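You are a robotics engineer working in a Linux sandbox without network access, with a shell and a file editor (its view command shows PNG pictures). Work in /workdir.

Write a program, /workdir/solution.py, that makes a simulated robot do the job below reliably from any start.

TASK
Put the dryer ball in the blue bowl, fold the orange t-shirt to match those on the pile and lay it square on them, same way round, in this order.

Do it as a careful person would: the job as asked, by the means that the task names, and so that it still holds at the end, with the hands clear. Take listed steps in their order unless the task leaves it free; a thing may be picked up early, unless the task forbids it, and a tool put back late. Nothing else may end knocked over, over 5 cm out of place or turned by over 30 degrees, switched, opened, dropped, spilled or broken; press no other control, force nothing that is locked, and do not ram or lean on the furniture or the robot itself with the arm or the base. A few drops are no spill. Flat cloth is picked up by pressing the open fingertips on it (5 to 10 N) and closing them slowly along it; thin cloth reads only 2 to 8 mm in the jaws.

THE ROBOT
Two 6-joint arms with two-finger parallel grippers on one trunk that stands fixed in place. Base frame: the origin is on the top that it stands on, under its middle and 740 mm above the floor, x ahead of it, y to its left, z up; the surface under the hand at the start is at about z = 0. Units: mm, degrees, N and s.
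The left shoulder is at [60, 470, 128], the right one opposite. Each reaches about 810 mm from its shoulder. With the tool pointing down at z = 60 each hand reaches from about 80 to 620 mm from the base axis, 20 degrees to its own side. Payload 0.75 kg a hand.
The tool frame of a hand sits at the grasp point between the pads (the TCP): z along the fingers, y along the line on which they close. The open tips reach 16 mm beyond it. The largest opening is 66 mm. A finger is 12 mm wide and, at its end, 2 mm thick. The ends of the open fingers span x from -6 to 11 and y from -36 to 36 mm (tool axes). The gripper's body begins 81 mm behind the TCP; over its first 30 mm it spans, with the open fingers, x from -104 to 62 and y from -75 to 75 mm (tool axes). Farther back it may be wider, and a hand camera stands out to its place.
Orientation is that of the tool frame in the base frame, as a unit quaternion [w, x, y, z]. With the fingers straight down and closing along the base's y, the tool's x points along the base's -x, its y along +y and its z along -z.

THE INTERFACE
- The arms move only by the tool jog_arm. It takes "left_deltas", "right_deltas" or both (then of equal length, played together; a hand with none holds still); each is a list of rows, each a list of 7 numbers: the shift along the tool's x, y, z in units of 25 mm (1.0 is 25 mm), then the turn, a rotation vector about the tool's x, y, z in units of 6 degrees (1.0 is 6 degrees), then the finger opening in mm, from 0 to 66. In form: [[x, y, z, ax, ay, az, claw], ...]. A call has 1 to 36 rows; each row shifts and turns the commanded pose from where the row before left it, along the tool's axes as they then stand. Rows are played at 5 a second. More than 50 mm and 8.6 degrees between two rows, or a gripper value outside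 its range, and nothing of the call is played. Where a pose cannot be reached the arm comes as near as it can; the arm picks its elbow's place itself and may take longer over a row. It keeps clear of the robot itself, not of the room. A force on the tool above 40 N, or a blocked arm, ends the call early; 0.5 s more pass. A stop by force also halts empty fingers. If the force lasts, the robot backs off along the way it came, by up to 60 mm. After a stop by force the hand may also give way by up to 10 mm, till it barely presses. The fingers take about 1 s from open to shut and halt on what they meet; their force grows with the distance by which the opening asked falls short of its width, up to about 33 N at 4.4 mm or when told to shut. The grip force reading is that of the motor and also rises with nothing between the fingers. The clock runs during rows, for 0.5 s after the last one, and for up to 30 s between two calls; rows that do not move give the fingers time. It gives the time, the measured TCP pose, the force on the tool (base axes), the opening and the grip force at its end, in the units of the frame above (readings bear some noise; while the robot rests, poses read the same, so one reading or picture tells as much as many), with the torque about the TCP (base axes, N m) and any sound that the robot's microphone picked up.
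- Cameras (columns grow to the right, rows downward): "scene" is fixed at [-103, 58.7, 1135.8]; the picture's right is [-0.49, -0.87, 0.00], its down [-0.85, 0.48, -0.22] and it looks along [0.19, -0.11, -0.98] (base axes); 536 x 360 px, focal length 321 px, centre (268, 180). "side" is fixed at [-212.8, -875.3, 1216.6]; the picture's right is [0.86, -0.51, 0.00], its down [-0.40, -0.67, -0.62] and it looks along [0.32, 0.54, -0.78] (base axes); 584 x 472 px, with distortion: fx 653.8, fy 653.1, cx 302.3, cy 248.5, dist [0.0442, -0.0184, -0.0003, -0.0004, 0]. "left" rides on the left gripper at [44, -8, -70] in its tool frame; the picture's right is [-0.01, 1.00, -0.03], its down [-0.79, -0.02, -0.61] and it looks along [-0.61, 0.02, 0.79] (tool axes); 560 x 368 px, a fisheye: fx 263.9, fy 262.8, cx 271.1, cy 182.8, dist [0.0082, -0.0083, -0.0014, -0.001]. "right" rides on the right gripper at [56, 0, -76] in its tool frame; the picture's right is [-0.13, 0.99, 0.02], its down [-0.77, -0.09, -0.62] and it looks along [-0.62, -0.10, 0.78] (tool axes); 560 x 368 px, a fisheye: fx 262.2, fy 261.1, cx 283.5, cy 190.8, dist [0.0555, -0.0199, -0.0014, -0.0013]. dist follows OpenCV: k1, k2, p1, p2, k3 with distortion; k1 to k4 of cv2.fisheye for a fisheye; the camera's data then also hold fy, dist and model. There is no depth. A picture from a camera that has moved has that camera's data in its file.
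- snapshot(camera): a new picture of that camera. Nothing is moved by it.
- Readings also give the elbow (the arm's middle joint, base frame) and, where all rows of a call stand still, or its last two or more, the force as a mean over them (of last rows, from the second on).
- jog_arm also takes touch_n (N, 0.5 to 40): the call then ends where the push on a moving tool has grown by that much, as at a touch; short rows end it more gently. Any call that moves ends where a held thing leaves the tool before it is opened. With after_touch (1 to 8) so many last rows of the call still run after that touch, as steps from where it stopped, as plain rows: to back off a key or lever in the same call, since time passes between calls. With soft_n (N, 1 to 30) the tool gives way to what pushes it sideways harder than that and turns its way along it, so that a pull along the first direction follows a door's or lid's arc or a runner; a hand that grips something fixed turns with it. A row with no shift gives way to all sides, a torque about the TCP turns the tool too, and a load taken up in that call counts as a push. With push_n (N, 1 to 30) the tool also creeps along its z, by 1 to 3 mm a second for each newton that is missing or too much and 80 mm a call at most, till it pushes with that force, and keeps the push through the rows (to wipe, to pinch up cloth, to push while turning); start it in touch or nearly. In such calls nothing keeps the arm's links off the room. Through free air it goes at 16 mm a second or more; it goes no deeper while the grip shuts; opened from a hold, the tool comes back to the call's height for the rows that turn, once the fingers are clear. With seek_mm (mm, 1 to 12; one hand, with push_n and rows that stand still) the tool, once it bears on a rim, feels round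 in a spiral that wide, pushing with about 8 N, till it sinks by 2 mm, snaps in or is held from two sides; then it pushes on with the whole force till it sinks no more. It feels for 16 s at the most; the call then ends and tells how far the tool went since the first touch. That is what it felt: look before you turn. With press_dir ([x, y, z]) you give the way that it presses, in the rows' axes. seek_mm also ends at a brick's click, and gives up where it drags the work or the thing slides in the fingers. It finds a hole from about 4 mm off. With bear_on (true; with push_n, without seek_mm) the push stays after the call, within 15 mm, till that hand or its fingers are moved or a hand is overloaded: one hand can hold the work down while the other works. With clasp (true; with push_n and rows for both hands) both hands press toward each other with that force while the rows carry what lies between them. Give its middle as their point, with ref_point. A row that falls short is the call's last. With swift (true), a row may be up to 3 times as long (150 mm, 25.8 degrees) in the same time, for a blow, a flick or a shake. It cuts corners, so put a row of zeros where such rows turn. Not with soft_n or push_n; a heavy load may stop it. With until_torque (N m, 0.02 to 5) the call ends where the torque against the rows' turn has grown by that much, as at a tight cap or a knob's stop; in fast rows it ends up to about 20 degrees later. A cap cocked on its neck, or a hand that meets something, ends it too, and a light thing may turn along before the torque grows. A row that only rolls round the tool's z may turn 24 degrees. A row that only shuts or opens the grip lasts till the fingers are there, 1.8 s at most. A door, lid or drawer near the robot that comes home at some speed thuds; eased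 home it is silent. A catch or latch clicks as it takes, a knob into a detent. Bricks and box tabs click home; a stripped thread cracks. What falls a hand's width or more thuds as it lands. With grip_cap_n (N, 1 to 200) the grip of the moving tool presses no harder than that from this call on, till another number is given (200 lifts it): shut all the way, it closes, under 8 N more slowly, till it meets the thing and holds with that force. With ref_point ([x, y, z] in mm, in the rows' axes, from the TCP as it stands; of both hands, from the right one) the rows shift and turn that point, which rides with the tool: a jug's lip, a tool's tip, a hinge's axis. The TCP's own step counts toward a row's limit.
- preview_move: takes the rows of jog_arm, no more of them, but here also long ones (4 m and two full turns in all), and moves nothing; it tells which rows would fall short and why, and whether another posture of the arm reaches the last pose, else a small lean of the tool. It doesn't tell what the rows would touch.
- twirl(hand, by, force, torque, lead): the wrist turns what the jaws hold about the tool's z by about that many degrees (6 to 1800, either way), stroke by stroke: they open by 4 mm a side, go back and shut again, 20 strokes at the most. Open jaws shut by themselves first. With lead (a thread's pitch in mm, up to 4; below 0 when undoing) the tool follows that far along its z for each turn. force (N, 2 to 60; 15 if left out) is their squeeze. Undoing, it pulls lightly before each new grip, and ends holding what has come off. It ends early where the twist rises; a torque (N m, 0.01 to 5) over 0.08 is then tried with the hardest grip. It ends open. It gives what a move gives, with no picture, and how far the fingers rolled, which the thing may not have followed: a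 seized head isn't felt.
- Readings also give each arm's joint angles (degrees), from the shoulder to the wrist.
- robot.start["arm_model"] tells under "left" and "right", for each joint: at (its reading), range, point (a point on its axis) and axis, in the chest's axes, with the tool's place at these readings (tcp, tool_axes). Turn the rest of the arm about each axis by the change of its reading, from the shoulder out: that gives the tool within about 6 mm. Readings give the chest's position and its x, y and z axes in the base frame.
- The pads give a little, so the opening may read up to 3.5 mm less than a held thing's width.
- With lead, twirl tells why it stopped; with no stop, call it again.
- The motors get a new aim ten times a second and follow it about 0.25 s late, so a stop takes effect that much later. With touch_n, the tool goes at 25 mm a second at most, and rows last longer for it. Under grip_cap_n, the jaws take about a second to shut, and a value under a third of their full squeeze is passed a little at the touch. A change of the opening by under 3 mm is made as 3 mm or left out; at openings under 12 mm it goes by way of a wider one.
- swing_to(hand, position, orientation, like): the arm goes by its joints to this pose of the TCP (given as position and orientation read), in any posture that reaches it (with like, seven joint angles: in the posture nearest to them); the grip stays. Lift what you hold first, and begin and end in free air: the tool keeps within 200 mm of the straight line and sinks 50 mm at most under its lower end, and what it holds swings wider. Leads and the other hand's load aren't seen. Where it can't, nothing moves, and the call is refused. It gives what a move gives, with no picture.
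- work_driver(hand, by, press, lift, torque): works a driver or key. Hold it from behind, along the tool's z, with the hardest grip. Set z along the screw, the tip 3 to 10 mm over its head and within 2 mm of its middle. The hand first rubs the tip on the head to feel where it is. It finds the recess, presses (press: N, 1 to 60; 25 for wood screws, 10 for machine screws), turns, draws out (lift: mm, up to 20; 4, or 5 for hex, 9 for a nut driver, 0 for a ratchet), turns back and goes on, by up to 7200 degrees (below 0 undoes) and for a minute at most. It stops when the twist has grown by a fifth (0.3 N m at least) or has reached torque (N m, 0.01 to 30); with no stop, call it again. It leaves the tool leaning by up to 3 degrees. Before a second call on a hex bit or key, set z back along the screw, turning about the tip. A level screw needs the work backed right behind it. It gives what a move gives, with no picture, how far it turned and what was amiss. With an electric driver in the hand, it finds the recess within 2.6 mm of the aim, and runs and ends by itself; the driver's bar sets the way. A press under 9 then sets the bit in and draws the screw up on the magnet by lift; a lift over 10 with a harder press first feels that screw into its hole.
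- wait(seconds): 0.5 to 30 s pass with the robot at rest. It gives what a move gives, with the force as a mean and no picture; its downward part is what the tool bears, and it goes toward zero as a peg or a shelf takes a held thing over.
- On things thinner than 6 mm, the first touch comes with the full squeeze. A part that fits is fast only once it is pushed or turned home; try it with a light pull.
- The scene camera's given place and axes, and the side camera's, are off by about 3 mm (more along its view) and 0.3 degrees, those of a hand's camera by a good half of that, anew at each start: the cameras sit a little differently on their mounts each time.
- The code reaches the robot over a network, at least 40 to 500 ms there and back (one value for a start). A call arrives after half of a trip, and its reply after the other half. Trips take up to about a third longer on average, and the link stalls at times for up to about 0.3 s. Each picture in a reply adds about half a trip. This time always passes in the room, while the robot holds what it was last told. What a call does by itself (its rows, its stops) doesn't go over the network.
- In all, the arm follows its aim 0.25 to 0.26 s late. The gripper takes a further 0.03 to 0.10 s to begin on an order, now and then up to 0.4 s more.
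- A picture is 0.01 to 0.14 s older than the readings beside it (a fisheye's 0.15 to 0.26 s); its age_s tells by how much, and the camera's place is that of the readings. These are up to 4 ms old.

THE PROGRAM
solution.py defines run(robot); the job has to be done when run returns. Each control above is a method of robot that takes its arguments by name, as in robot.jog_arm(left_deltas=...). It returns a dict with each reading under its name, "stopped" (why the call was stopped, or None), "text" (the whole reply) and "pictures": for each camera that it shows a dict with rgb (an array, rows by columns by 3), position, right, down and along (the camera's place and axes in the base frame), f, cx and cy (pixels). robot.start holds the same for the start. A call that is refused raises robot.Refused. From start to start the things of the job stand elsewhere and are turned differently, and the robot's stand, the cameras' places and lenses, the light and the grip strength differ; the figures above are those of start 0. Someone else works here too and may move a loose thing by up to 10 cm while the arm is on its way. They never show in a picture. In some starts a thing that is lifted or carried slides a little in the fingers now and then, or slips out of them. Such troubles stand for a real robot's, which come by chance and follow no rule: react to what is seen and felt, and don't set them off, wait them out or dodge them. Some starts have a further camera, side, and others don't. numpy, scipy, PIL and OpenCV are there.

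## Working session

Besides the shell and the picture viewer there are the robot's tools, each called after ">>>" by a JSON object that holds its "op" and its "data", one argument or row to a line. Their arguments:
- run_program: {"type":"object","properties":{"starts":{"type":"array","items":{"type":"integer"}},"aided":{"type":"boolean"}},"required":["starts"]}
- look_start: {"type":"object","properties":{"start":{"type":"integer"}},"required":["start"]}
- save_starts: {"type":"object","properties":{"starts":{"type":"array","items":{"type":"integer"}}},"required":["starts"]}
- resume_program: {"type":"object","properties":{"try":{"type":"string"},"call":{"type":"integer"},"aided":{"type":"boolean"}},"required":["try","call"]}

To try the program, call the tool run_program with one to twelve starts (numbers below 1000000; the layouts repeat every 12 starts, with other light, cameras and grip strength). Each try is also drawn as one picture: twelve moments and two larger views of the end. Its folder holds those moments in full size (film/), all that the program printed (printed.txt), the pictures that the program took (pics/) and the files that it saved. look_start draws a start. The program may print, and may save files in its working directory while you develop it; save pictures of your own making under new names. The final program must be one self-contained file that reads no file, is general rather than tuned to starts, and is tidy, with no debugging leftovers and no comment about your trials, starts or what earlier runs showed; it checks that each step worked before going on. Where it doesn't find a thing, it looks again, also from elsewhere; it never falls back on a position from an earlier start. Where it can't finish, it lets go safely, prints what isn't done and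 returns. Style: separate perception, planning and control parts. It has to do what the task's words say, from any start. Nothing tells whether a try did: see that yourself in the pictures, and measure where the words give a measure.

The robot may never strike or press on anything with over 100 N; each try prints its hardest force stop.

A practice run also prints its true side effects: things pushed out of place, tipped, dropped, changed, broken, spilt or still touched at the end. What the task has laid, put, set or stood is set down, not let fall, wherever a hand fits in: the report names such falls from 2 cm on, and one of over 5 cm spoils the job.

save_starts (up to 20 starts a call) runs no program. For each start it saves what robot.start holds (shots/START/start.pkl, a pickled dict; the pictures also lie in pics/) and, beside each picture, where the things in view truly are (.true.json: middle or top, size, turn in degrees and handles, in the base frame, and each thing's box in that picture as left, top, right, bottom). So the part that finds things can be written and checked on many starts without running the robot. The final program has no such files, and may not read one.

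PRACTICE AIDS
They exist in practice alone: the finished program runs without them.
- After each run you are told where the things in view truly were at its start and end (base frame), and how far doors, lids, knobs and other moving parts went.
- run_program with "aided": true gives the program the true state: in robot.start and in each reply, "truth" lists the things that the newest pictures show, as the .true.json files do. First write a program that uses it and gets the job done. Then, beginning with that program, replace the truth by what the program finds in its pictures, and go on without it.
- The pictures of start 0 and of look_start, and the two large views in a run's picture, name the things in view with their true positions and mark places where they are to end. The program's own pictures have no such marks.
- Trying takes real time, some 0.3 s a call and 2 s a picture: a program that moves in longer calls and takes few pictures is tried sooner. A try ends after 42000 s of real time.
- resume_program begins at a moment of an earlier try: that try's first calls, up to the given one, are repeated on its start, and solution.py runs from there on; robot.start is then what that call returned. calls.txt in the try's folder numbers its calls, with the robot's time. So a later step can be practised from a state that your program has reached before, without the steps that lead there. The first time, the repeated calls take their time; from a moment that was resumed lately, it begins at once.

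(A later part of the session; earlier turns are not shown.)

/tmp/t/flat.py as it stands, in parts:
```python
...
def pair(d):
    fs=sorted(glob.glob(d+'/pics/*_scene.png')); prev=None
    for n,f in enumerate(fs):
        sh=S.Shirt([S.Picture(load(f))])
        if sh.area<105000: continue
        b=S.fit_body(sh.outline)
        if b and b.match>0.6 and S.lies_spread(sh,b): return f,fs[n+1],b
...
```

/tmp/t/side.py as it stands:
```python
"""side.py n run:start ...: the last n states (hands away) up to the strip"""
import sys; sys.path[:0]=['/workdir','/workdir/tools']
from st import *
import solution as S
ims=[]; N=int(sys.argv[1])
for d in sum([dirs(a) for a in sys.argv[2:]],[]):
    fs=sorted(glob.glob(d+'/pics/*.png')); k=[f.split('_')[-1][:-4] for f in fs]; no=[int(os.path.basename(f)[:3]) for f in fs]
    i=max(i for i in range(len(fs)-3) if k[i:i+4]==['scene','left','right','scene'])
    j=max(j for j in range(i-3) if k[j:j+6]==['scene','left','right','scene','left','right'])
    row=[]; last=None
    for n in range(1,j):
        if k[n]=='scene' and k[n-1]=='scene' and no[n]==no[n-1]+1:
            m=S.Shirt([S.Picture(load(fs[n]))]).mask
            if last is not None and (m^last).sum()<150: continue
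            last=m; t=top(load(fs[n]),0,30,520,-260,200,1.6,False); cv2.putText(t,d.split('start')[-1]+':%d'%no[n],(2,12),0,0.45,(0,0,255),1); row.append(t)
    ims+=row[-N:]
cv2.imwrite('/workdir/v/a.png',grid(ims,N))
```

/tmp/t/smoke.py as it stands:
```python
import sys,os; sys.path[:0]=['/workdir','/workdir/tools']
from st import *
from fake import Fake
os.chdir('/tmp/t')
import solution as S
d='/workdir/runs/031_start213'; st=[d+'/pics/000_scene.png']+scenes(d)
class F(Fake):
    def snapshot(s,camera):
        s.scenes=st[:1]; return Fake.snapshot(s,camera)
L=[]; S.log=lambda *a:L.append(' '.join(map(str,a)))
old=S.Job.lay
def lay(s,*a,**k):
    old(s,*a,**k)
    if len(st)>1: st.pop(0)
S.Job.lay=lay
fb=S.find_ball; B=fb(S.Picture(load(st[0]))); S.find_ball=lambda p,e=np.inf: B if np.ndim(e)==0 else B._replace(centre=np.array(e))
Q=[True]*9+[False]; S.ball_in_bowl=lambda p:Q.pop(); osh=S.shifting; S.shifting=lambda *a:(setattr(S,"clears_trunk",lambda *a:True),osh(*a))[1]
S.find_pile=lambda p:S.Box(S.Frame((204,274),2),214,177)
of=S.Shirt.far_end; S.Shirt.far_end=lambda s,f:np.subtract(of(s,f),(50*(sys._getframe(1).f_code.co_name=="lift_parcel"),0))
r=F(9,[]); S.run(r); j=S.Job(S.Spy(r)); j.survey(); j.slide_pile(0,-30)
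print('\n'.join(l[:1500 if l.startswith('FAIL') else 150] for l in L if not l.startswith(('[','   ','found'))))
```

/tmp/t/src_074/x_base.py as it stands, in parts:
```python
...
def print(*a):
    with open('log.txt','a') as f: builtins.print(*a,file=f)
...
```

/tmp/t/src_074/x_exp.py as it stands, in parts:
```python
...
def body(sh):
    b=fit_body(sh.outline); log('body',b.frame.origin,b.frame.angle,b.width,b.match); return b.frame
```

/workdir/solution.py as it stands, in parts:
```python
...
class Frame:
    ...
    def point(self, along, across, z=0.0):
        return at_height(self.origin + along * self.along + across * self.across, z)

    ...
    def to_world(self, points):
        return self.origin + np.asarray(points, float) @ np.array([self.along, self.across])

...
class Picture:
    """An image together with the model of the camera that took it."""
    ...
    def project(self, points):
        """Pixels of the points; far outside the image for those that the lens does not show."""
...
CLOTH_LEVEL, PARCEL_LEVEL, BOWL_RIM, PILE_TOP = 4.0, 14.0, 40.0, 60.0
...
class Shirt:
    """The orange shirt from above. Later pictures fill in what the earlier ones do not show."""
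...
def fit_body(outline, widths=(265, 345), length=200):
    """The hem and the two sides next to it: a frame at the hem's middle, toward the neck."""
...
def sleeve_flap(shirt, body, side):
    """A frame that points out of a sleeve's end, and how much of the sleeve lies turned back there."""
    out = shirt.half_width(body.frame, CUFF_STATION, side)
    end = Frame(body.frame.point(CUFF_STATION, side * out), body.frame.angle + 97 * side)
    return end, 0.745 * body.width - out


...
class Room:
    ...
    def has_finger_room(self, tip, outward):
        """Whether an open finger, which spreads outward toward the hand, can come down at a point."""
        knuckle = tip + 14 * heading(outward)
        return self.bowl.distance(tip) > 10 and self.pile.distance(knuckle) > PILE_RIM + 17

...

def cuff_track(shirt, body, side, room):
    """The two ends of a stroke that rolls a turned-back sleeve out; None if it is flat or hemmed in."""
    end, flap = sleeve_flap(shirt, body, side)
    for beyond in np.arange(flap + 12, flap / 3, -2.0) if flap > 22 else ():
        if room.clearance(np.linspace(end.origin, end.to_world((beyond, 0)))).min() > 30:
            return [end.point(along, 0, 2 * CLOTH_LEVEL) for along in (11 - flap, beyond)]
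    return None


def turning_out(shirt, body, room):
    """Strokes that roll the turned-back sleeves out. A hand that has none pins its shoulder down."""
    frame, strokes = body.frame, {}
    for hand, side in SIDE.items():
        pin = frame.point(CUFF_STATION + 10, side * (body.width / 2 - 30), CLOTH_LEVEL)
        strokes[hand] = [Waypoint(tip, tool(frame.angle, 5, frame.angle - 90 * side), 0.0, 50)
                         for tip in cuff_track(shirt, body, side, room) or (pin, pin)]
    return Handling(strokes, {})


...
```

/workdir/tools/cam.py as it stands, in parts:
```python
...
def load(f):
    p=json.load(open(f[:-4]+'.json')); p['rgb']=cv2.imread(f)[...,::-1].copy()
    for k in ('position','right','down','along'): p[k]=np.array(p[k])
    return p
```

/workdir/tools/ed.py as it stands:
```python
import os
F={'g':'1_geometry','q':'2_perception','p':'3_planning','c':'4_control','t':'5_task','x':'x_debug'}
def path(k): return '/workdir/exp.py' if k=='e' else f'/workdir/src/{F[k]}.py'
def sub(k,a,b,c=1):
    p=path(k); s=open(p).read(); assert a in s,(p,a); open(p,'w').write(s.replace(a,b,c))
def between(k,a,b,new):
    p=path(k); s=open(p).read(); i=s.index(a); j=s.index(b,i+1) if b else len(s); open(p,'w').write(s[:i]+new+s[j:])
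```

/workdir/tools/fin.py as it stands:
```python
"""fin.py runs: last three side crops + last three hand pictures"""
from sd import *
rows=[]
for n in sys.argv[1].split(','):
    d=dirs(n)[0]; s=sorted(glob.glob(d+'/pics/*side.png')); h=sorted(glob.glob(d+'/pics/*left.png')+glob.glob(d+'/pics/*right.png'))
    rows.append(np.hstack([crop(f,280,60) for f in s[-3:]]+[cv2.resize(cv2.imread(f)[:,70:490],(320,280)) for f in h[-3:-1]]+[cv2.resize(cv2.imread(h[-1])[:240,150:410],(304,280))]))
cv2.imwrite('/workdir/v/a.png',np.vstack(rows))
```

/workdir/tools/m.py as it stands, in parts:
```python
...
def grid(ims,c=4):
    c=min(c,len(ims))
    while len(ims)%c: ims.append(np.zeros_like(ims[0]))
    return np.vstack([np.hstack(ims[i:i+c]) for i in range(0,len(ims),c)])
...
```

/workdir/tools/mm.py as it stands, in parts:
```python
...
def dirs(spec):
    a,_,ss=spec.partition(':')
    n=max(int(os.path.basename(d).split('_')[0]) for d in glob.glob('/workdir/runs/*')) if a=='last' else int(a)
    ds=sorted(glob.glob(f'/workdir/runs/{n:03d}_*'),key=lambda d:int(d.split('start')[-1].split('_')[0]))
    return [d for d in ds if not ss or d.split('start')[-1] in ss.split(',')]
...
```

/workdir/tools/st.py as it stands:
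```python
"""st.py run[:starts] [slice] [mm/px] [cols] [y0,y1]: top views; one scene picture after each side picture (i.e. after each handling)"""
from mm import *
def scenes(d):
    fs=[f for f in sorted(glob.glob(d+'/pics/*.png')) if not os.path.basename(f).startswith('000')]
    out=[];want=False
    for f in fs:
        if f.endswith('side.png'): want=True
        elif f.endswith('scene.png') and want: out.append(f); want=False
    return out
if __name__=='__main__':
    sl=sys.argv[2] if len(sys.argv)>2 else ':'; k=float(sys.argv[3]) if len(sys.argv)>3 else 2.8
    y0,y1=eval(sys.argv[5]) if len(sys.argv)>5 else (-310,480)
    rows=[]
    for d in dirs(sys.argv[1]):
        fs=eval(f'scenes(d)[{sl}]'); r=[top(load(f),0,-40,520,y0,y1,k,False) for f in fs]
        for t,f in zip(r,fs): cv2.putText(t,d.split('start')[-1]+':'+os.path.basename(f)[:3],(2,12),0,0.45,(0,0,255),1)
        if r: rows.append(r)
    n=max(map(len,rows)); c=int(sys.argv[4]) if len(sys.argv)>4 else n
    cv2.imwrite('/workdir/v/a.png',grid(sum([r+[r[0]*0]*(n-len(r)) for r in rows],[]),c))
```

View /workdir/v/a.png

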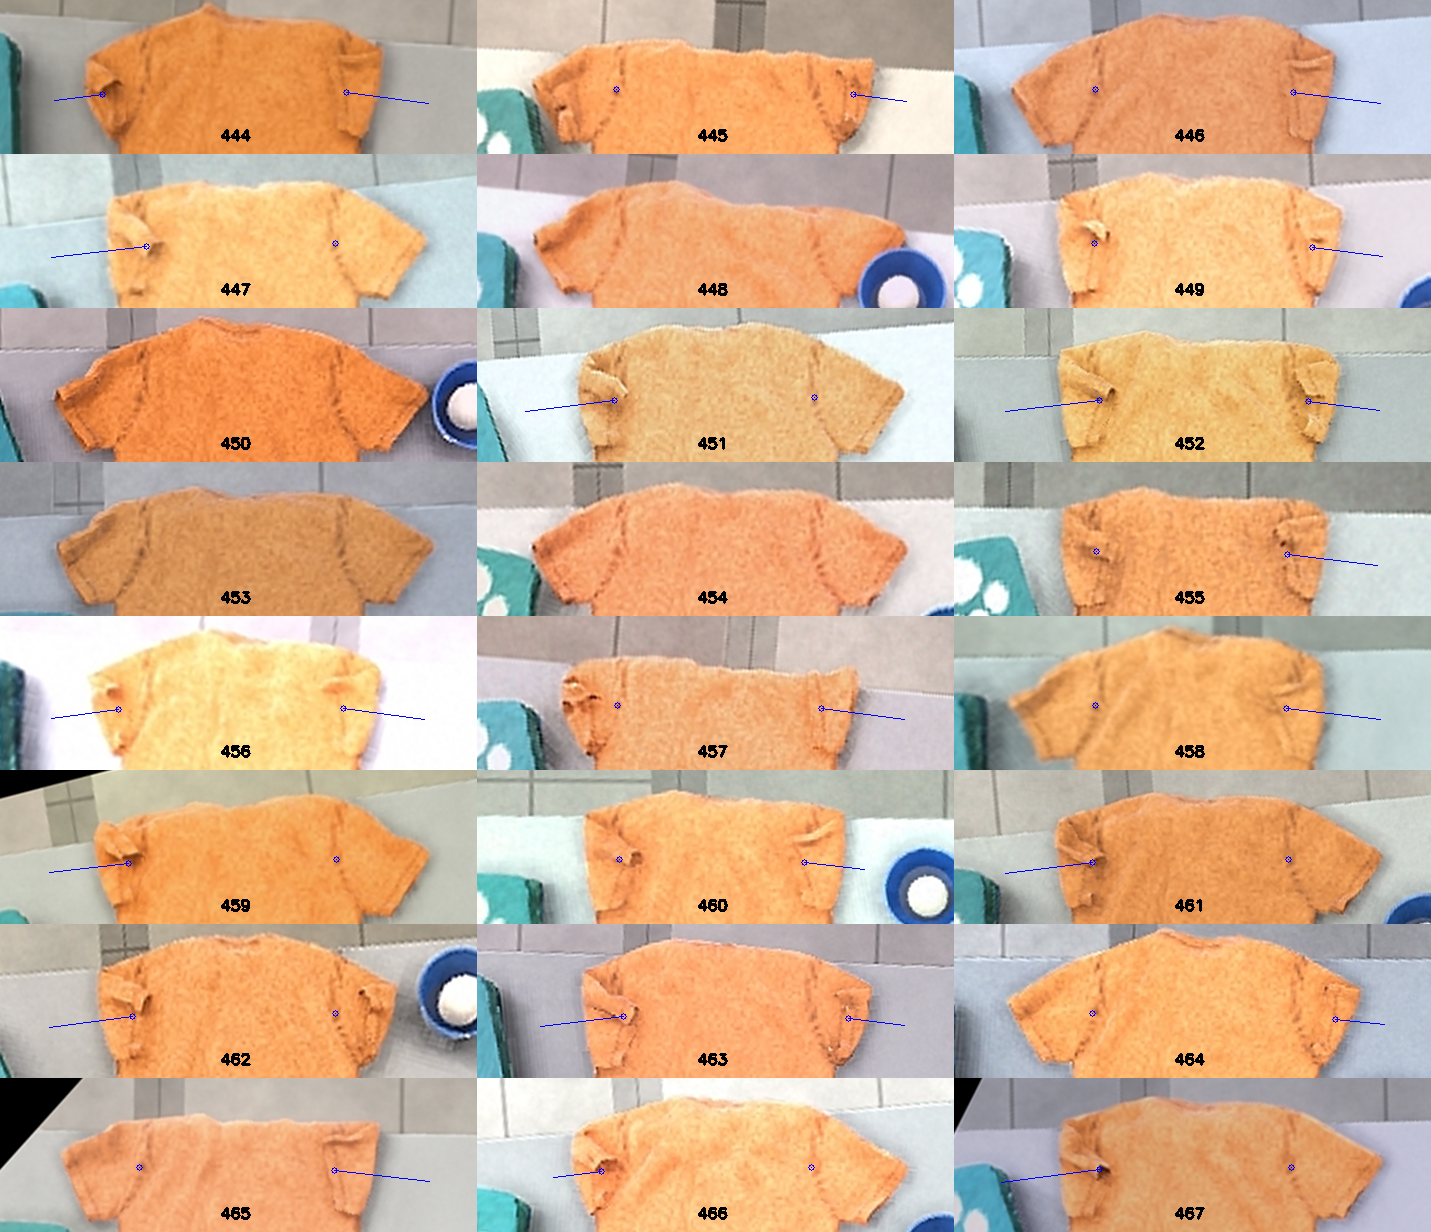

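```bash
cd /workdir/tools; python - <<'E'
from ed import *
between('p','def cuff_track(','def turning_out(','''def cuff_track(shirt, body, side, room):
    """The two ends of a stroke that rolls a turned-back sleeve out; None if it is flat or hemmed in."""
    end, flap = sleeve_flap(shirt, body, side)
    beyond = 0
    while beyond < flap + 10 and room.has_finger_room(end.to_world((beyond + 6, 0)), end.angle):
        beyond += 2
    if flap < 22 or beyond < 16:
        return None
    return [end.point(along, 0, 2 * CLOTH_LEVEL) for along in (8 - 0.88 * flap, beyond)]


''')
sub('p','side * (body.width / 2 - 30), CLOTH_LEVEL)','side * (body.width / 2 - 65), CLOTH_LEVEL)')
E
cd ..; ./mk; python /tmp/t/pl.py | grep -c 'FAIL\|WRAP'; cd tools; python /tmp/t/smoke.py | grep -c FAIL; cd ..; ./mkf; awk 'length>110' src/[1-5]*.py; cd tools; python /tmp/t/slp.py 3 074; md5sum ../solution.py
```

```text
unused ['START']
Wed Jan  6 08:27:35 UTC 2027
0
0
unused []
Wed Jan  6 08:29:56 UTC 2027
456 [5, 5] [5, 5]; 457 [5, 5] [5, 5]; 458 [5, 5] [5, 5]; 459 [5, 5] [5, 5]; 460 [5, 5] [5, 5]; 461 [5, 5] [5, 5]; 462 [5, 5] [5, 5]; 463 [5, 5] [5, 5]; 464 [5, 5] [5, 5]; 465 [5, 5] [5, 5]; 466 [5, 5] [5, 5]; 467 [5, 5] [5, 5]; 7c6a7b8aa00bb603f621b349bd3c7303  ../solution.py
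```

>>> {"op": "run_program", "data": {
  "starts": [468,469,470,471,472,473,474,475,476,477,478,479]
}}

```text
start 468: the program ran to its end; ended at 337 s after 212 calls; force stops 0; side effects: none; picture: runs/075_start468/film.png
truly, at the start (base frame, mm): dryer ball middle [100.0, 258.0, 27.0], turned 71.0 degrees; blue bowl top [272.0, -494.0, 3.0], turned 97.0 degrees; orange t-shirt middle [270.0, -110.0, 20.0], its own corners (two of the hem, then the upper outer ends) [[311.0, -109.0, 2.0], [319.0, -85.0, 1.0], [238.0, -19.0, 1.0], [392.0, -172.0, 1.0]], the middle of its top edge [281.0, -158.0, 1.0], 28% lying open; enamel bowl middle [272.0, -494.0, 19.0], turned 97.0 degrees; folded t-shirt middle [336.0, 383.0, 51.0], turned 91.0 degrees; folded t-shirt middle [328.0, 375.0, 30.0], turned 92.0 degrees; folded t-shirt middle [334.0, 384.0, 10.0], turned 89.0 degrees
truly, at the end (base frame, mm): dryer ball middle [271.0, -491.0, 31.0], turned -15.0 degrees; blue bowl top [272.0, -494.0, 3.0], turned 97.0 degrees; orange t-shirt middle [341.0, 386.0, 76.0], its own corners (two of the hem, then the upper outer ends) [[273.0, 358.0, 66.0], [273.0, 399.0, 73.0], [322.0, 332.0, 82.0], [295.0, 444.0, 71.0]], the middle of its top edge [223.0, 369.0, 63.0], 27% lying open; folded t-shirt middle [333.0, 379.0, 51.0], turned 92.0 degrees; enamel bowl middle [272.0, -494.0, 19.0], turned 97.0 degrees; folded t-shirt middle [326.0, 369.0, 30.0], turned 93.0 degrees; folded t-shirt middle [331.0, 375.0, 10.0], turned 91.0 degrees; side brush middle [265.0, 832.0, 41.0], turned 88.0 degrees; side brush middle [105.0, 838.0, 41.0], turned 88.0 degrees

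start 469: the program ran to its end; ended at 360 s after 226 calls; force stops 0; side effects: none; picture: runs/075_start469/film.png
truly, at the start (base frame, mm): dryer ball middle [56.0, 200.0, 26.0], turned -123.0 degrees; blue bowl top [237.0, -402.0, 3.0], turned 83.0 degrees; orange t-shirt middle [157.0, -86.0, 20.0], its own corners (two of the hem, then the upper outer ends) [[199.0, -91.0, 2.0], [209.0, -69.0, 0.0], [139.0, 8.0, 0.0], [269.0, -166.0, 1.0]], the middle of its top edge [161.0, -135.0, 0.0], 28% lying open; enamel bowl middle [237.0, -402.0, 20.0], turned 83.0 degrees; folded t-shirt middle [291.0, 293.0, 51.0], turned 96.0 degrees; folded t-shirt middle [285.0, 283.0, 30.0], turned 97.0 degrees; folded t-shirt middle [289.0, 289.0, 9.0], turned 95.0 degrees; side brush middle [284.0, 767.0, 39.0], turned 84.0 degrees
truly, at the end (base frame, mm): dryer ball middle [238.0, -402.0, 30.0], turned -129.0 degrees; blue bowl top [237.0, -402.0, 3.0], turned 83.0 degrees; orange t-shirt middle [309.0, 291.0, 76.0], its own corners (two of the hem, then the upper outer ends) [[241.0, 268.0, 72.0], [236.0, 304.0, 73.0], [291.0, 255.0, 83.0], [300.0, 320.0, 66.0]], the middle of its top edge [193.0, 284.0, 63.0], 26% lying open; enamel bowl middle [237.0, -402.0, 20.0], turned 83.0 degrees; folded t-shirt middle [288.0, 291.0, 51.0], turned 97.0 degrees; folded t-shirt middle [282.0, 282.0, 30.0], turned 98.0 degrees; folded t-shirt middle [286.0, 284.0, 9.0], turned 96.0 degrees; side brush middle [284.0, 767.0, 39.0], turned 84.0 degrees; side brush middle [125.0, 784.0, 39.0], turned 84.0 degrees

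start 470: the program ran to its end; ended at 489 s after 269 calls; force stops 1, the hardest at 40 N; side effects: none; picture: runs/075_start470/film.png
truly, at the start (base frame, mm): dryer ball middle [105.0, 292.0, 21.0], turned 118.0 degrees; blue bowl top [294.0, -416.0, -2.0], turned 52.0 degrees; orange t-shirt middle [205.0, -49.0, 15.0], its own corners (two of the hem, then the upper outer ends) [[239.0, -72.0, -4.0], [259.0, -58.0, -4.0], [233.0, 43.0, -5.0], [267.0, -171.0, -4.0]], the middle of its top edge [185.0, -94.0, -5.0], 29% lying open; folded t-shirt middle [301.0, 358.0, 46.0], turned 93.0 degrees; folded t-shirt middle [294.0, 351.0, 25.0], turned 95.0 degrees; enamel bowl middle [294.0, -416.0, 13.0], turned 52.0 degrees; folded t-shirt middle [300.0, 360.0, 4.0], turned 92.0 degrees
truly, at the end (base frame, mm): dryer ball middle [292.0, -413.0, 25.0], turned 42.0 degrees; blue bowl top [294.0, -416.0, -2.0], turned 52.0 degrees; orange t-shirt middle [316.0, 344.0, 70.0], its own corners (two of the hem, then the upper outer ends) [[247.0, 310.0, 66.0], [261.0, 418.0, 75.0], [308.0, 300.0, 70.0], [299.0, 386.0, 61.0]], the middle of its top edge [208.0, 305.0, 58.0], 28% lying open; folded t-shirt middle [296.0, 353.0, 46.0], turned 103.0 degrees; enamel bowl middle [294.0, -416.0, 13.0], turned 52.0 degrees; folded t-shirt middle [291.0, 342.0, 25.0], turned 104.0 degrees; folded t-shirt middle [296.0, 346.0, 4.0], turned 101.0 degrees; side brush middle [196.0, 818.0, 36.0], turned 92.0 degrees
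Not done: squaring the t-shirt up on the pile (the folded t-shirt's edges do not match the pile's).

start 471: the program ran to its end; ended at 437 s after 269 calls; force stops 0; side effects: none; picture: runs/075_start471/film.png
truly, at the start (base frame, mm): dryer ball middle [18.0, 328.0, 21.0], turned -59.0 degrees; blue bowl top [158.0, -292.0, 0.0], turned 103.0 degrees; orange t-shirt middle [242.0, -38.0, 17.0], its own corners (two of the hem, then the upper outer ends) [[281.0, -51.0, -1.0], [296.0, -32.0, -2.0], [244.0, 59.0, -3.0], [334.0, -139.0, -2.0]], the middle of its top edge [235.0, -86.0, -3.0], 29% lying open; folded t-shirt middle [233.0, 254.0, 48.0], turned 107.0 degrees; folded t-shirt middle [229.0, 243.0, 27.0], turned 108.0 degrees; folded t-shirt middle [232.0, 250.0, 6.0], turned 105.0 degrees; enamel bowl middle [158.0, -292.0, 17.0], turned 103.0 degrees
truly, at the end (base frame, mm): dryer ball middle [163.0, -288.0, 25.0], turned -85.0 degrees; blue bowl top [158.0, -292.0, 0.0], turned 103.0 degrees; orange t-shirt middle [241.0, 251.0, 72.0], its own corners (two of the hem, then the upper outer ends) [[160.0, 246.0, 71.0], [178.0, 302.0, 64.0], [205.0, 219.0, 83.0], [222.0, 259.0, 63.0]], the middle of its top edge [142.0, 275.0, 60.0], 27% lying open; folded t-shirt middle [223.0, 247.0, 48.0], turned 90.0 degrees; folded t-shirt middle [218.0, 246.0, 27.0], turned 91.0 degrees; folded t-shirt middle [223.0, 249.0, 6.0], turned 90.0 degrees; enamel bowl middle [158.0, -292.0, 17.0], turned 103.0 degrees; side brush middle [139.0, 863.0, 34.0], turned 95.0 degrees

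start 472: the program ran to its end; ended at 386 s after 242 calls; force stops 0; side effects: none; picture: runs/075_start472/film.png
truly, at the start (base frame, mm): dryer ball middle [73.0, 311.0, 24.0], turned 72.0 degrees; blue bowl top [357.0, -252.0, 4.0], turned 75.0 degrees; orange t-shirt middle [249.0, 45.0, 21.0], its own corners (two of the hem, then the upper outer ends) [[280.0, 17.0, 2.0], [301.0, 28.0, 1.0], [290.0, 132.0, 1.0], [293.0, -85.0, 2.0]], the middle of its top edge [224.0, 3.0, 1.0], 28% lying open; folded t-shirt middle [284.0, 332.0, 52.0], turned 89.0 degrees; folded t-shirt middle [276.0, 326.0, 31.0], turned 90.0 degrees; folded t-shirt middle [283.0, 334.0, 10.0], turned 88.0 degrees; enamel bowl middle [357.0, -252.0, 20.0], turned 75.0 degrees
truly, at the end (base frame, mm): dryer ball middle [353.0, -252.0, 28.0], turned 33.0 degrees; blue bowl top [357.0, -252.0, 4.0], turned 75.0 degrees; orange t-shirt middle [294.0, 326.0, 77.0], its own corners (two of the hem, then the upper outer ends) [[225.0, 314.0, 72.0], [223.0, 330.0, 72.0], [286.0, 296.0, 82.0], [237.0, 350.0, 75.0]], the middle of its top edge [178.0, 330.0, 64.0], 26% lying open; folded t-shirt middle [289.0, 329.0, 52.0], turned 89.0 degrees; folded t-shirt middle [281.0, 323.0, 31.0], turned 90.0 degrees; folded t-shirt middle [288.0, 326.0, 10.0], turned 87.0 degrees; enamel bowl middle [357.0, -252.0, 20.0], turned 75.0 degrees

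start 473: the program ran to its end; ended at 388 s after 252 calls; force stops 0; side effects: none; picture: runs/075_start473/film.png
truly, at the start (base frame, mm): dryer ball middle [72.0, 268.0, 24.0], turned 17.0 degrees; blue bowl top [266.0, -323.0, 2.0], turned 69.0 degrees; orange t-shirt middle [296.0, -90.0, 18.0], its own corners (two of the hem, then the upper outer ends) [[328.0, -117.0, 0.0], [349.0, -104.0, -1.0], [333.0, -1.0, -1.0], [346.0, -218.0, -1.0]], the middle of its top edge [272.0, -133.0, -1.0], 29% lying open; enamel bowl middle [266.0, -323.0, 18.0], turned 69.0 degrees; folded t-shirt middle [307.0, 313.0, 50.0], turned 84.0 degrees; folded t-shirt middle [301.0, 312.0, 28.0], turned 85.0 degrees; folded t-shirt middle [308.0, 320.0, 8.0], turned 82.0 degrees
truly, at the end (base frame, mm): dryer ball middle [261.0, -326.0, 28.0], turned -26.0 degrees; blue bowl top [266.0, -323.0, 2.0], turned 69.0 degrees; orange t-shirt middle [321.0, 300.0, 73.0], its own corners (two of the hem, then the upper outer ends) [[246.0, 299.0, 70.0], [254.0, 319.0, 74.0], [301.0, 240.0, 82.0], [289.0, 344.0, 77.0]], the middle of its top edge [215.0, 317.0, 70.0], 25% lying open; folded t-shirt middle [308.0, 306.0, 50.0], turned 86.0 degrees; folded t-shirt middle [302.0, 304.0, 28.0], turned 87.0 degrees; enamel bowl middle [266.0, -323.0, 18.0], turned 69.0 degrees; folded t-shirt middle [308.0, 308.0, 8.0], turned 84.0 degrees

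start 474: the program ran to its end; ended at 415 s after 231 calls; force stops 0; side effects: none; picture: runs/075_start474/film.png
truly, at the start (base frame, mm): dryer ball middle [23.0, 187.0, 17.0], turned -88.0 degrees; blue bowl top [364.0, -310.0, -6.0], turned 94.0 degrees; orange t-shirt middle [180.0, -134.0, 11.0], its own corners (two of the hem, then the upper outer ends) [[211.0, -162.0, -7.0], [232.0, -150.0, -8.0], [219.0, -46.0, -9.0], [226.0, -264.0, -8.0]], the middle of its top edge [155.0, -177.0, -8.0], 28% lying open; enamel bowl middle [364.0, -310.0, 11.0], turned 94.0 degrees; folded t-shirt middle [313.0, 358.0, 42.0], turned 102.0 degrees; folded t-shirt middle [307.0, 350.0, 21.0], turned 103.0 degrees; folded t-shirt middle [311.0, 355.0, 0.0], turned 100.0 degrees
truly, at the end (base frame, mm): dryer ball middle [364.0, -305.0, 22.0], turned -161.0 degrees; blue bowl top [365.0, -310.0, -6.0], turned 94.0 degrees; orange t-shirt middle [323.0, 356.0, 67.0], its own corners (two of the hem, then the upper outer ends) [[242.0, 326.0, 62.0], [242.0, 358.0, 66.0], [314.0, 295.0, 69.0], [301.0, 417.0, 62.0]], the middle of its top edge [217.0, 342.0, 54.0], 25% lying open; folded t-shirt middle [313.0, 355.0, 42.0], turned 100.0 degrees; folded t-shirt middle [308.0, 347.0, 21.0], turned 102.0 degrees; folded t-shirt middle [312.0, 348.0, 0.0], turned 99.0 degrees; enamel bowl middle [365.0, -310.0, 11.0], turned 94.0 degrees; side brush middle [273.0, 803.0, 33.0], turned 87.0 degrees; side brush middle [114.0, 812.0, 33.0], turned 87.0 degrees

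start 475: the program ran to its end; ended at 418 s after 250 calls; force stops 0; side effects: none; picture: runs/075_start475/film.png
truly, at the start (base frame, mm): dryer ball middle [33.0, 269.0, 16.0], turned -140.0 degrees; blue bowl top [150.0, -222.0, -6.0], turned 103.0 degrees; orange t-shirt middle [242.0, 55.0, 11.0], its own corners (two of the hem, then the upper outer ends) [[281.0, 40.0, -7.0], [297.0, 59.0, -8.0], [248.0, 151.0, -9.0], [330.0, -50.0, -8.0]], the middle of its top edge [233.0, 7.0, -8.0], 29% lying open; folded t-shirt middle [318.0, 385.0, 42.0], turned 100.0 degrees; folded t-shirt middle [312.0, 374.0, 21.0], turned 101.0 degrees; folded t-shirt middle [316.0, 382.0, 0.0], turned 98.0 degrees; enamel bowl middle [150.0, -222.0, 9.0], turned 103.0 degrees
truly, at the end (base frame, mm): dryer ball middle [150.0, -228.0, 20.0], turned -137.0 degrees; blue bowl top [150.0, -222.0, -6.0], turned 103.0 degrees; orange t-shirt middle [320.0, 379.0, 66.0], its own corners (two of the hem, then the upper outer ends) [[257.0, 341.0, 59.0], [256.0, 373.0, 65.0], [313.0, 322.0, 69.0], [288.0, 423.0, 62.0]], the middle of its top edge [211.0, 366.0, 54.0], 27% lying open; folded t-shirt middle [318.0, 383.0, 42.0], turned 101.0 degrees; folded t-shirt middle [314.0, 374.0, 21.0], turned 103.0 degrees; folded t-shirt middle [318.0, 377.0, 0.0], turned 101.0 degrees; enamel bowl middle [150.0, -222.0, 9.0], turned 103.0 degrees

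start 476: the program ran to its end; ended at 453 s after 245 calls; force stops 0; side effects: none; picture: runs/075_start476/film.png
truly, at the start (base frame, mm): dryer ball middle [11.0, 204.0, 25.0], turned -77.0 degrees; blue bowl top [224.0, -253.0, 3.0], turned 101.0 degrees; orange t-shirt middle [243.0, 22.0, 20.0], its own corners (two of the hem, then the upper outer ends) [[284.0, 13.0, 1.0], [297.0, 34.0, 0.0], [236.0, 118.0, 0.0], [346.0, -69.0, 1.0]], the middle of its top edge [242.0, -27.0, 0.0], 29% lying open; enamel bowl middle [224.0, -253.0, 19.0], turned 101.0 degrees; folded t-shirt middle [305.0, 393.0, 51.0], turned 89.0 degrees; folded t-shirt middle [297.0, 386.0, 30.0], turned 90.0 degrees; folded t-shirt middle [305.0, 394.0, 9.0], turned 88.0 degrees
truly, at the end (base frame, mm): dryer ball middle [222.0, -245.0, 29.0], turned -83.0 degrees; blue bowl top [224.0, -253.0, 3.0], turned 102.0 degrees; orange t-shirt middle [312.0, 384.0, 75.0], its own corners (two of the hem, then the upper outer ends) [[251.0, 376.0, 71.0], [252.0, 396.0, 72.0], [282.0, 337.0, 81.0], [278.0, 434.0, 70.0]], the middle of its top edge [196.0, 376.0, 63.0], 25% lying open; folded t-shirt middle [307.0, 387.0, 51.0], turned 91.0 degrees; folded t-shirt middle [300.0, 379.0, 30.0], turned 92.0 degrees; folded t-shirt middle [305.0, 384.0, 9.0], turned 90.0 degrees; enamel bowl middle [224.0, -253.0, 19.0], turned 102.0 degrees

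start 477: the program ran to its end; ended at 329 s after 204 calls; force stops 0; side effects: none; picture: runs/075_start477/film.png
truly, at the start (base frame, mm): dryer ball middle [-4.0, 279.0, 23.0], turned 82.0 degrees; blue bowl top [240.0, -349.0, 2.0], turned 61.0 degrees; orange t-shirt middle [230.0, 13.0, 19.0], its own corners (two of the hem, then the upper outer ends) [[270.0, 0.0, 1.0], [285.0, 20.0, -1.0], [231.0, 109.0, -1.0], [325.0, -87.0, 0.0]], the middle of its top edge [225.0, -36.0, -1.0], 29% lying open; folded t-shirt middle [204.0, 274.0, 50.0], turned 92.0 degrees; folded t-shirt middle [196.0, 268.0, 29.0], turned 93.0 degrees; enamel bowl middle [240.0, -349.0, 18.0], turned 61.0 degrees; folded t-shirt middle [204.0, 277.0, 8.0], turned 90.0 degrees
truly, at the end (base frame, mm): dryer ball middle [239.0, -350.0, 27.0], turned 62.0 degrees; blue bowl top [240.0, -349.0, 2.0], turned 61.0 degrees; orange t-shirt middle [217.0, 275.0, 73.0], its own corners (two of the hem, then the upper outer ends) [[159.0, 229.0, 66.0], [140.0, 355.0, 67.0], [213.0, 245.0, 70.0], [192.0, 288.0, 70.0]], the middle of its top edge [96.0, 269.0, 62.0], 30% lying open; enamel bowl middle [240.0, -349.0, 18.0], turned 61.0 degrees; folded t-shirt middle [204.0, 274.0, 50.0], turned 92.0 degrees; folded t-shirt middle [196.0, 268.0, 29.0], turned 93.0 degrees; folded t-shirt middle [204.0, 277.0, 8.0], turned 90.0 degrees; side brush middle [192.0, 840.0, 39.0], turned 91.0 degrees

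start 478: the program ran to its end; ended at 465 s after 237 calls; force stops 0; side effects: none; picture: runs/075_start478/film.png
truly, at the start (base frame, mm): dryer ball middle [-5.0, 331.0, 19.0], turned 40.0 degrees; blue bowl top [257.0, -308.0, -2.0], turned 53.0 degrees; orange t-shirt middle [179.0, -21.0, 15.0], its own corners (two of the hem, then the upper outer ends) [[221.0, -27.0, -3.0], [232.0, -6.0, -4.0], [165.0, 74.0, -5.0], [289.0, -104.0, -4.0]], the middle of its top edge [182.0, -70.0, -4.0], 29% lying open; enamel bowl middle [257.0, -308.0, 15.0], turned 53.0 degrees; folded t-shirt middle [281.0, 317.0, 46.0], turned 80.0 degrees; folded t-shirt middle [275.0, 320.0, 25.0], turned 81.0 degrees; folded t-shirt middle [282.0, 324.0, 4.0], turned 79.0 degrees
truly, at the end (base frame, mm): dryer ball middle [255.0, -305.0, 23.0], turned 79.0 degrees; blue bowl top [257.0, -308.0, -2.0], turned 53.0 degrees; orange t-shirt middle [284.0, 316.0, 70.0], its own corners (two of the hem, then the upper outer ends) [[221.0, 310.0, 66.0], [218.0, 350.0, 66.0], [264.0, 266.0, 75.0], [279.0, 353.0, 61.0]], the middle of its top edge [172.0, 336.0, 67.0], 27% lying open; folded t-shirt middle [281.0, 317.0, 46.0], turned 80.0 degrees; folded t-shirt middle [275.0, 320.0, 25.0], turned 81.0 degrees; folded t-shirt middle [282.0, 324.0, 4.0], turned 79.0 degrees; enamel bowl middle [257.0, -308.0, 15.0], turned 53.0 degrees; side brush middle [211.0, 829.0, 36.0], turned 90.0 degrees

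start 479: the program ran to its end; ended at 414 s after 243 calls; force stops 0; side effects: none; picture: runs/075_start479/film.png
truly, at the start (base frame, mm): dryer ball middle [52.0, 163.0, 23.0], turned 119.0 degrees; blue bowl top [221.0, -325.0, 0.0], turned 64.0 degrees; orange t-shirt middle [160.0, -83.0, 17.0], its own corners (two of the hem, then the upper outer ends) [[192.0, -110.0, -1.0], [213.0, -98.0, -3.0], [197.0, 6.0, -3.0], [210.0, -211.0, -2.0]], the middle of its top edge [136.0, -127.0, -3.0], 29% lying open; enamel bowl middle [221.0, -325.0, 17.0], turned 64.0 degrees; folded t-shirt middle [272.0, 296.0, 48.0], turned 105.0 degrees; folded t-shirt middle [267.0, 287.0, 27.0], turned 106.0 degrees; folded t-shirt middle [271.0, 292.0, 6.0], turned 104.0 degrees
truly, at the end (base frame, mm): dryer ball middle [214.0, -331.0, 27.0], turned 125.0 degrees; blue bowl top [221.0, -325.0, 0.0], turned 64.0 degrees; orange t-shirt middle [285.0, 295.0, 72.0], its own corners (two of the hem, then the upper outer ends) [[218.0, 255.0, 67.0], [208.0, 287.0, 73.0], [272.0, 240.0, 72.0], [262.0, 344.0, 66.0]], the middle of its top edge [166.0, 276.0, 60.0], 27% lying open; folded t-shirt middle [276.0, 294.0, 48.0], turned 106.0 degrees; enamel bowl middle [221.0, -325.0, 17.0], turned 64.0 degrees; folded t-shirt middle [271.0, 285.0, 27.0], turned 107.0 degrees; folded t-shirt middle [275.0, 288.0, 6.0], turned 105.0 degrees; side brush middle [192.0, 838.0, 34.0], turned 91.0 degrees
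```

```bash
cd /workdir/tools; cp ../solution.py /tmp/t/final_075.py; rm -rf /tmp/t/src_075; cp -r ../src /tmp/t/src_075; rm -f ../v/a.png; python /tmp/t/fin.py 075
```

```text
468 L238 W186 centre [322 380] a6 fill 0.90 out 2 extra pics 0
469 L227 W186 centre [289 291] a9 fill 0.91 out 2 extra pics 0
470 L231 W216 centre [293 353] a13 fill 0.85 out 3 extra pics 0
471 L222 W195 centre [238 252] a-2 fill 0.90 out 3 extra pics 0
472 L230 W184 centre [279 324] a-0 fill 0.93 out 5 extra pics 1
473 L230 W182 centre [305 298] a-4 fill 0.89 out 4 extra pics 0
474 L236 W176 centre [314 356] a11 fill 0.91 out 5 extra pics 1
475 L229 W189 centre [305 372] a13 fill 0.91 out 4 extra pics 0
476 L229 W184 centre [294 384] a0 fill 0.91 out 3 extra pics 0
477 L233 W212 centre [198 277] a5 fill 0.90 out 3 extra pics 0
478 L224 W196 centre [262 310] a-8 fill 0.91 out 4 extra pics 1
479 L238 W188 centre [271 281] a12 fill 0.91 out 4 extra pics 1
```

View /workdir/v/a.png

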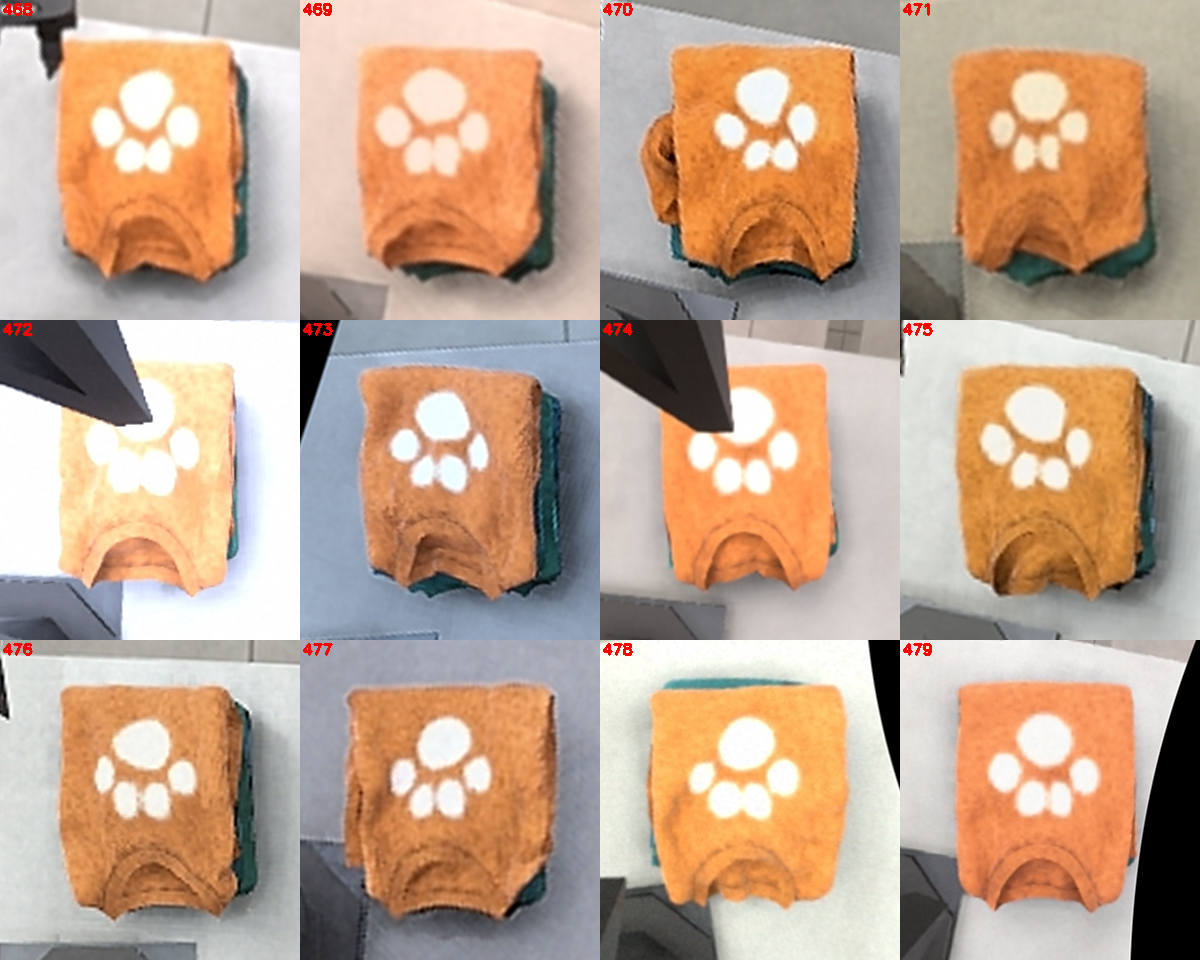

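```bash
cd /workdir/tools; rm -f ../v/a.png; cat > /tmp/t/slr.py <<'E'
"""slr.py run: the shoulders before and after each sleeve stroke"""
import sys; sys.path[:0]=['/workdir','/workdir/tools','/tmp/t']
from st import *
import solution as S
from flat import pair
ims=[]
for d in sum([dirs(a) for a in sys.argv[1:]],[]):
    r=pair(d); fs=sorted(glob.glob(d+'/pics/*.png')); k=[f.split('_')[-1][:-4] for f in fs]; i=fs.index(r[1]); show=[i]
    while k[i+1:i+6]==['scene','scene','left','right','scene']: i+=5; show.append(i)
    if len(show)==1: print(d[-3:],'no stroke'); continue
    row=[]
    for i in show:
        q=S.Picture(load(fs[i])); sh=S.Shirt([q]); b=S.fit_body(sh.outline) or r[2]; s=1.3
        u,v=np.meshgrid(np.arange(440,220,-s),np.arange(310,-310,-s),indexing='ij')
        px=q.project(np.dstack([r[2].frame.to_world(np.dstack([u,v])),np.full(u.shape,4)])).astype(np.float32)
        im=cv2.remap(q.rgb,px[...,0],px[...,1],cv2.INTER_CUBIC).clip(0,255).astype(np.uint8)[...,::-1].copy()
        cv2.putText(im,d.split('start')[-1]+' %d %d'%tuple(S.sleeve_flap(sh,b,x)[1] for x in (1,-1)),(190,160),0,0.5,(0,0,0),2); row.append(im)
    ims+=(row+[row[0]*0])[:3]
cv2.imwrite('/workdir/v/a.png',grid(ims,3))
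E
python /tmp/t/slr.py 075
```

```text
468 no stroke
470 no stroke
474 no stroke
479 no stroke
```

View /workdir/v/a.png

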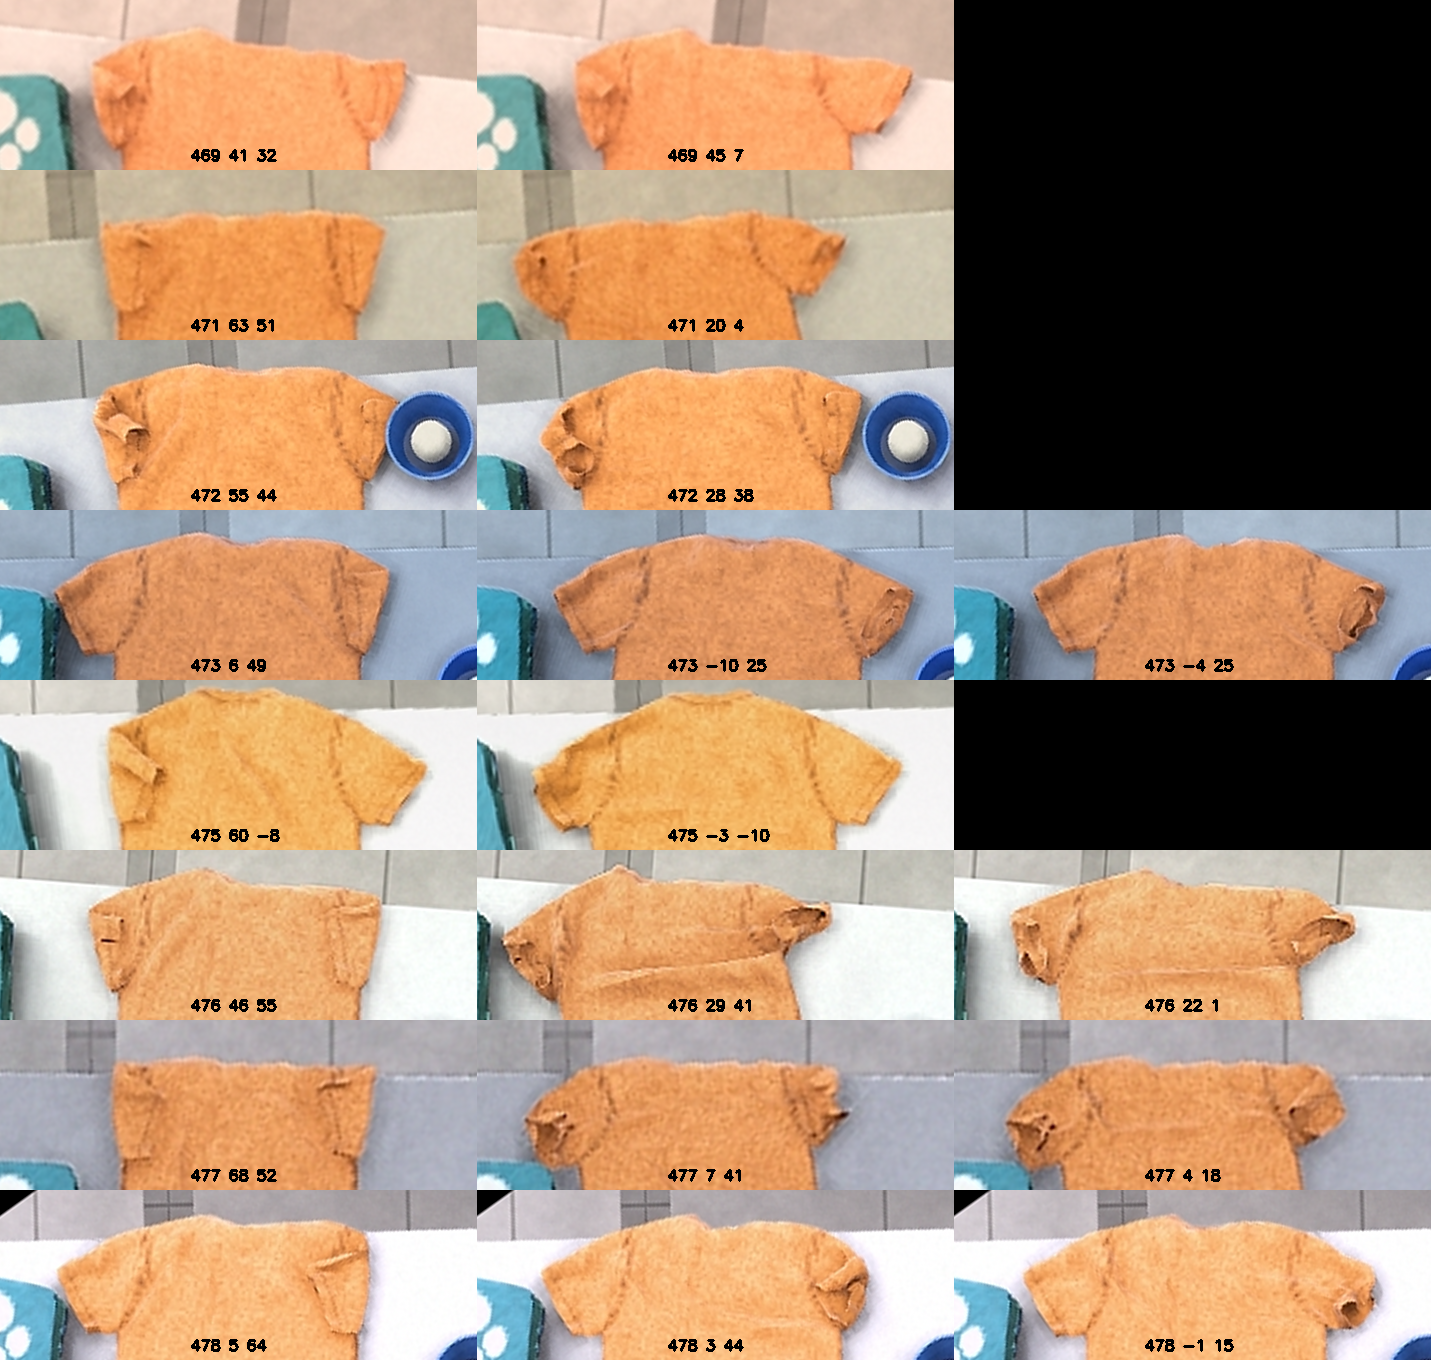

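```bash
cd /workdir/tools; rm -f ../v/a.png; python /tmp/t/side.py 5 075:470,477; cp ../v/a.png /tmp/t/s1.png; python /tmp/t/lift2.py 075:470,477; python - <<'E'
import cv2,numpy as np
a=cv2.imread('/tmp/t/s1.png'); b=cv2.imread('/workdir/v/a.png'); b=np.pad(b,((0,0),(0,a.shape[1]-b.shape[1]),(0,0))); cv2.imwrite('/workdir/v/a.png',np.vstack([a,b]))
E
grep -n -i "stop\|force" ../runs/075_start470/calls.txt | cut -c1-220 | head -5; ls ../runs/075_start470/pics | grep png | sed 's/.png//;s/_scene/s/;s/_left/L/;s/_right/R/' | tr '\n' ' '
```

```text
000L 000R 000s 000_side 003s 004s 005s 006s 007s 036s 037s 038s 039s 040s 042R 044s 047L 058s 061R 067s 077s 078s 079s 080s 081s 082s 084s 085L 086R 096s 097s 099s 100L 101R 109s 118s 119s 120s 122s 123L 131s 132s 134s 135L 144s 145s 146s 148s 149R 157s 158s 160s 161R 171s 172s 173s 174s 176s 177L 178R 183s 184L 185R 190s 191s 192s 193s 209s 210s 211s 213s 214L 215R 221s 227s 228s 229s 247s 248s 249s 251s 252L 253R 259s 272s 281s 282s 296s 
```

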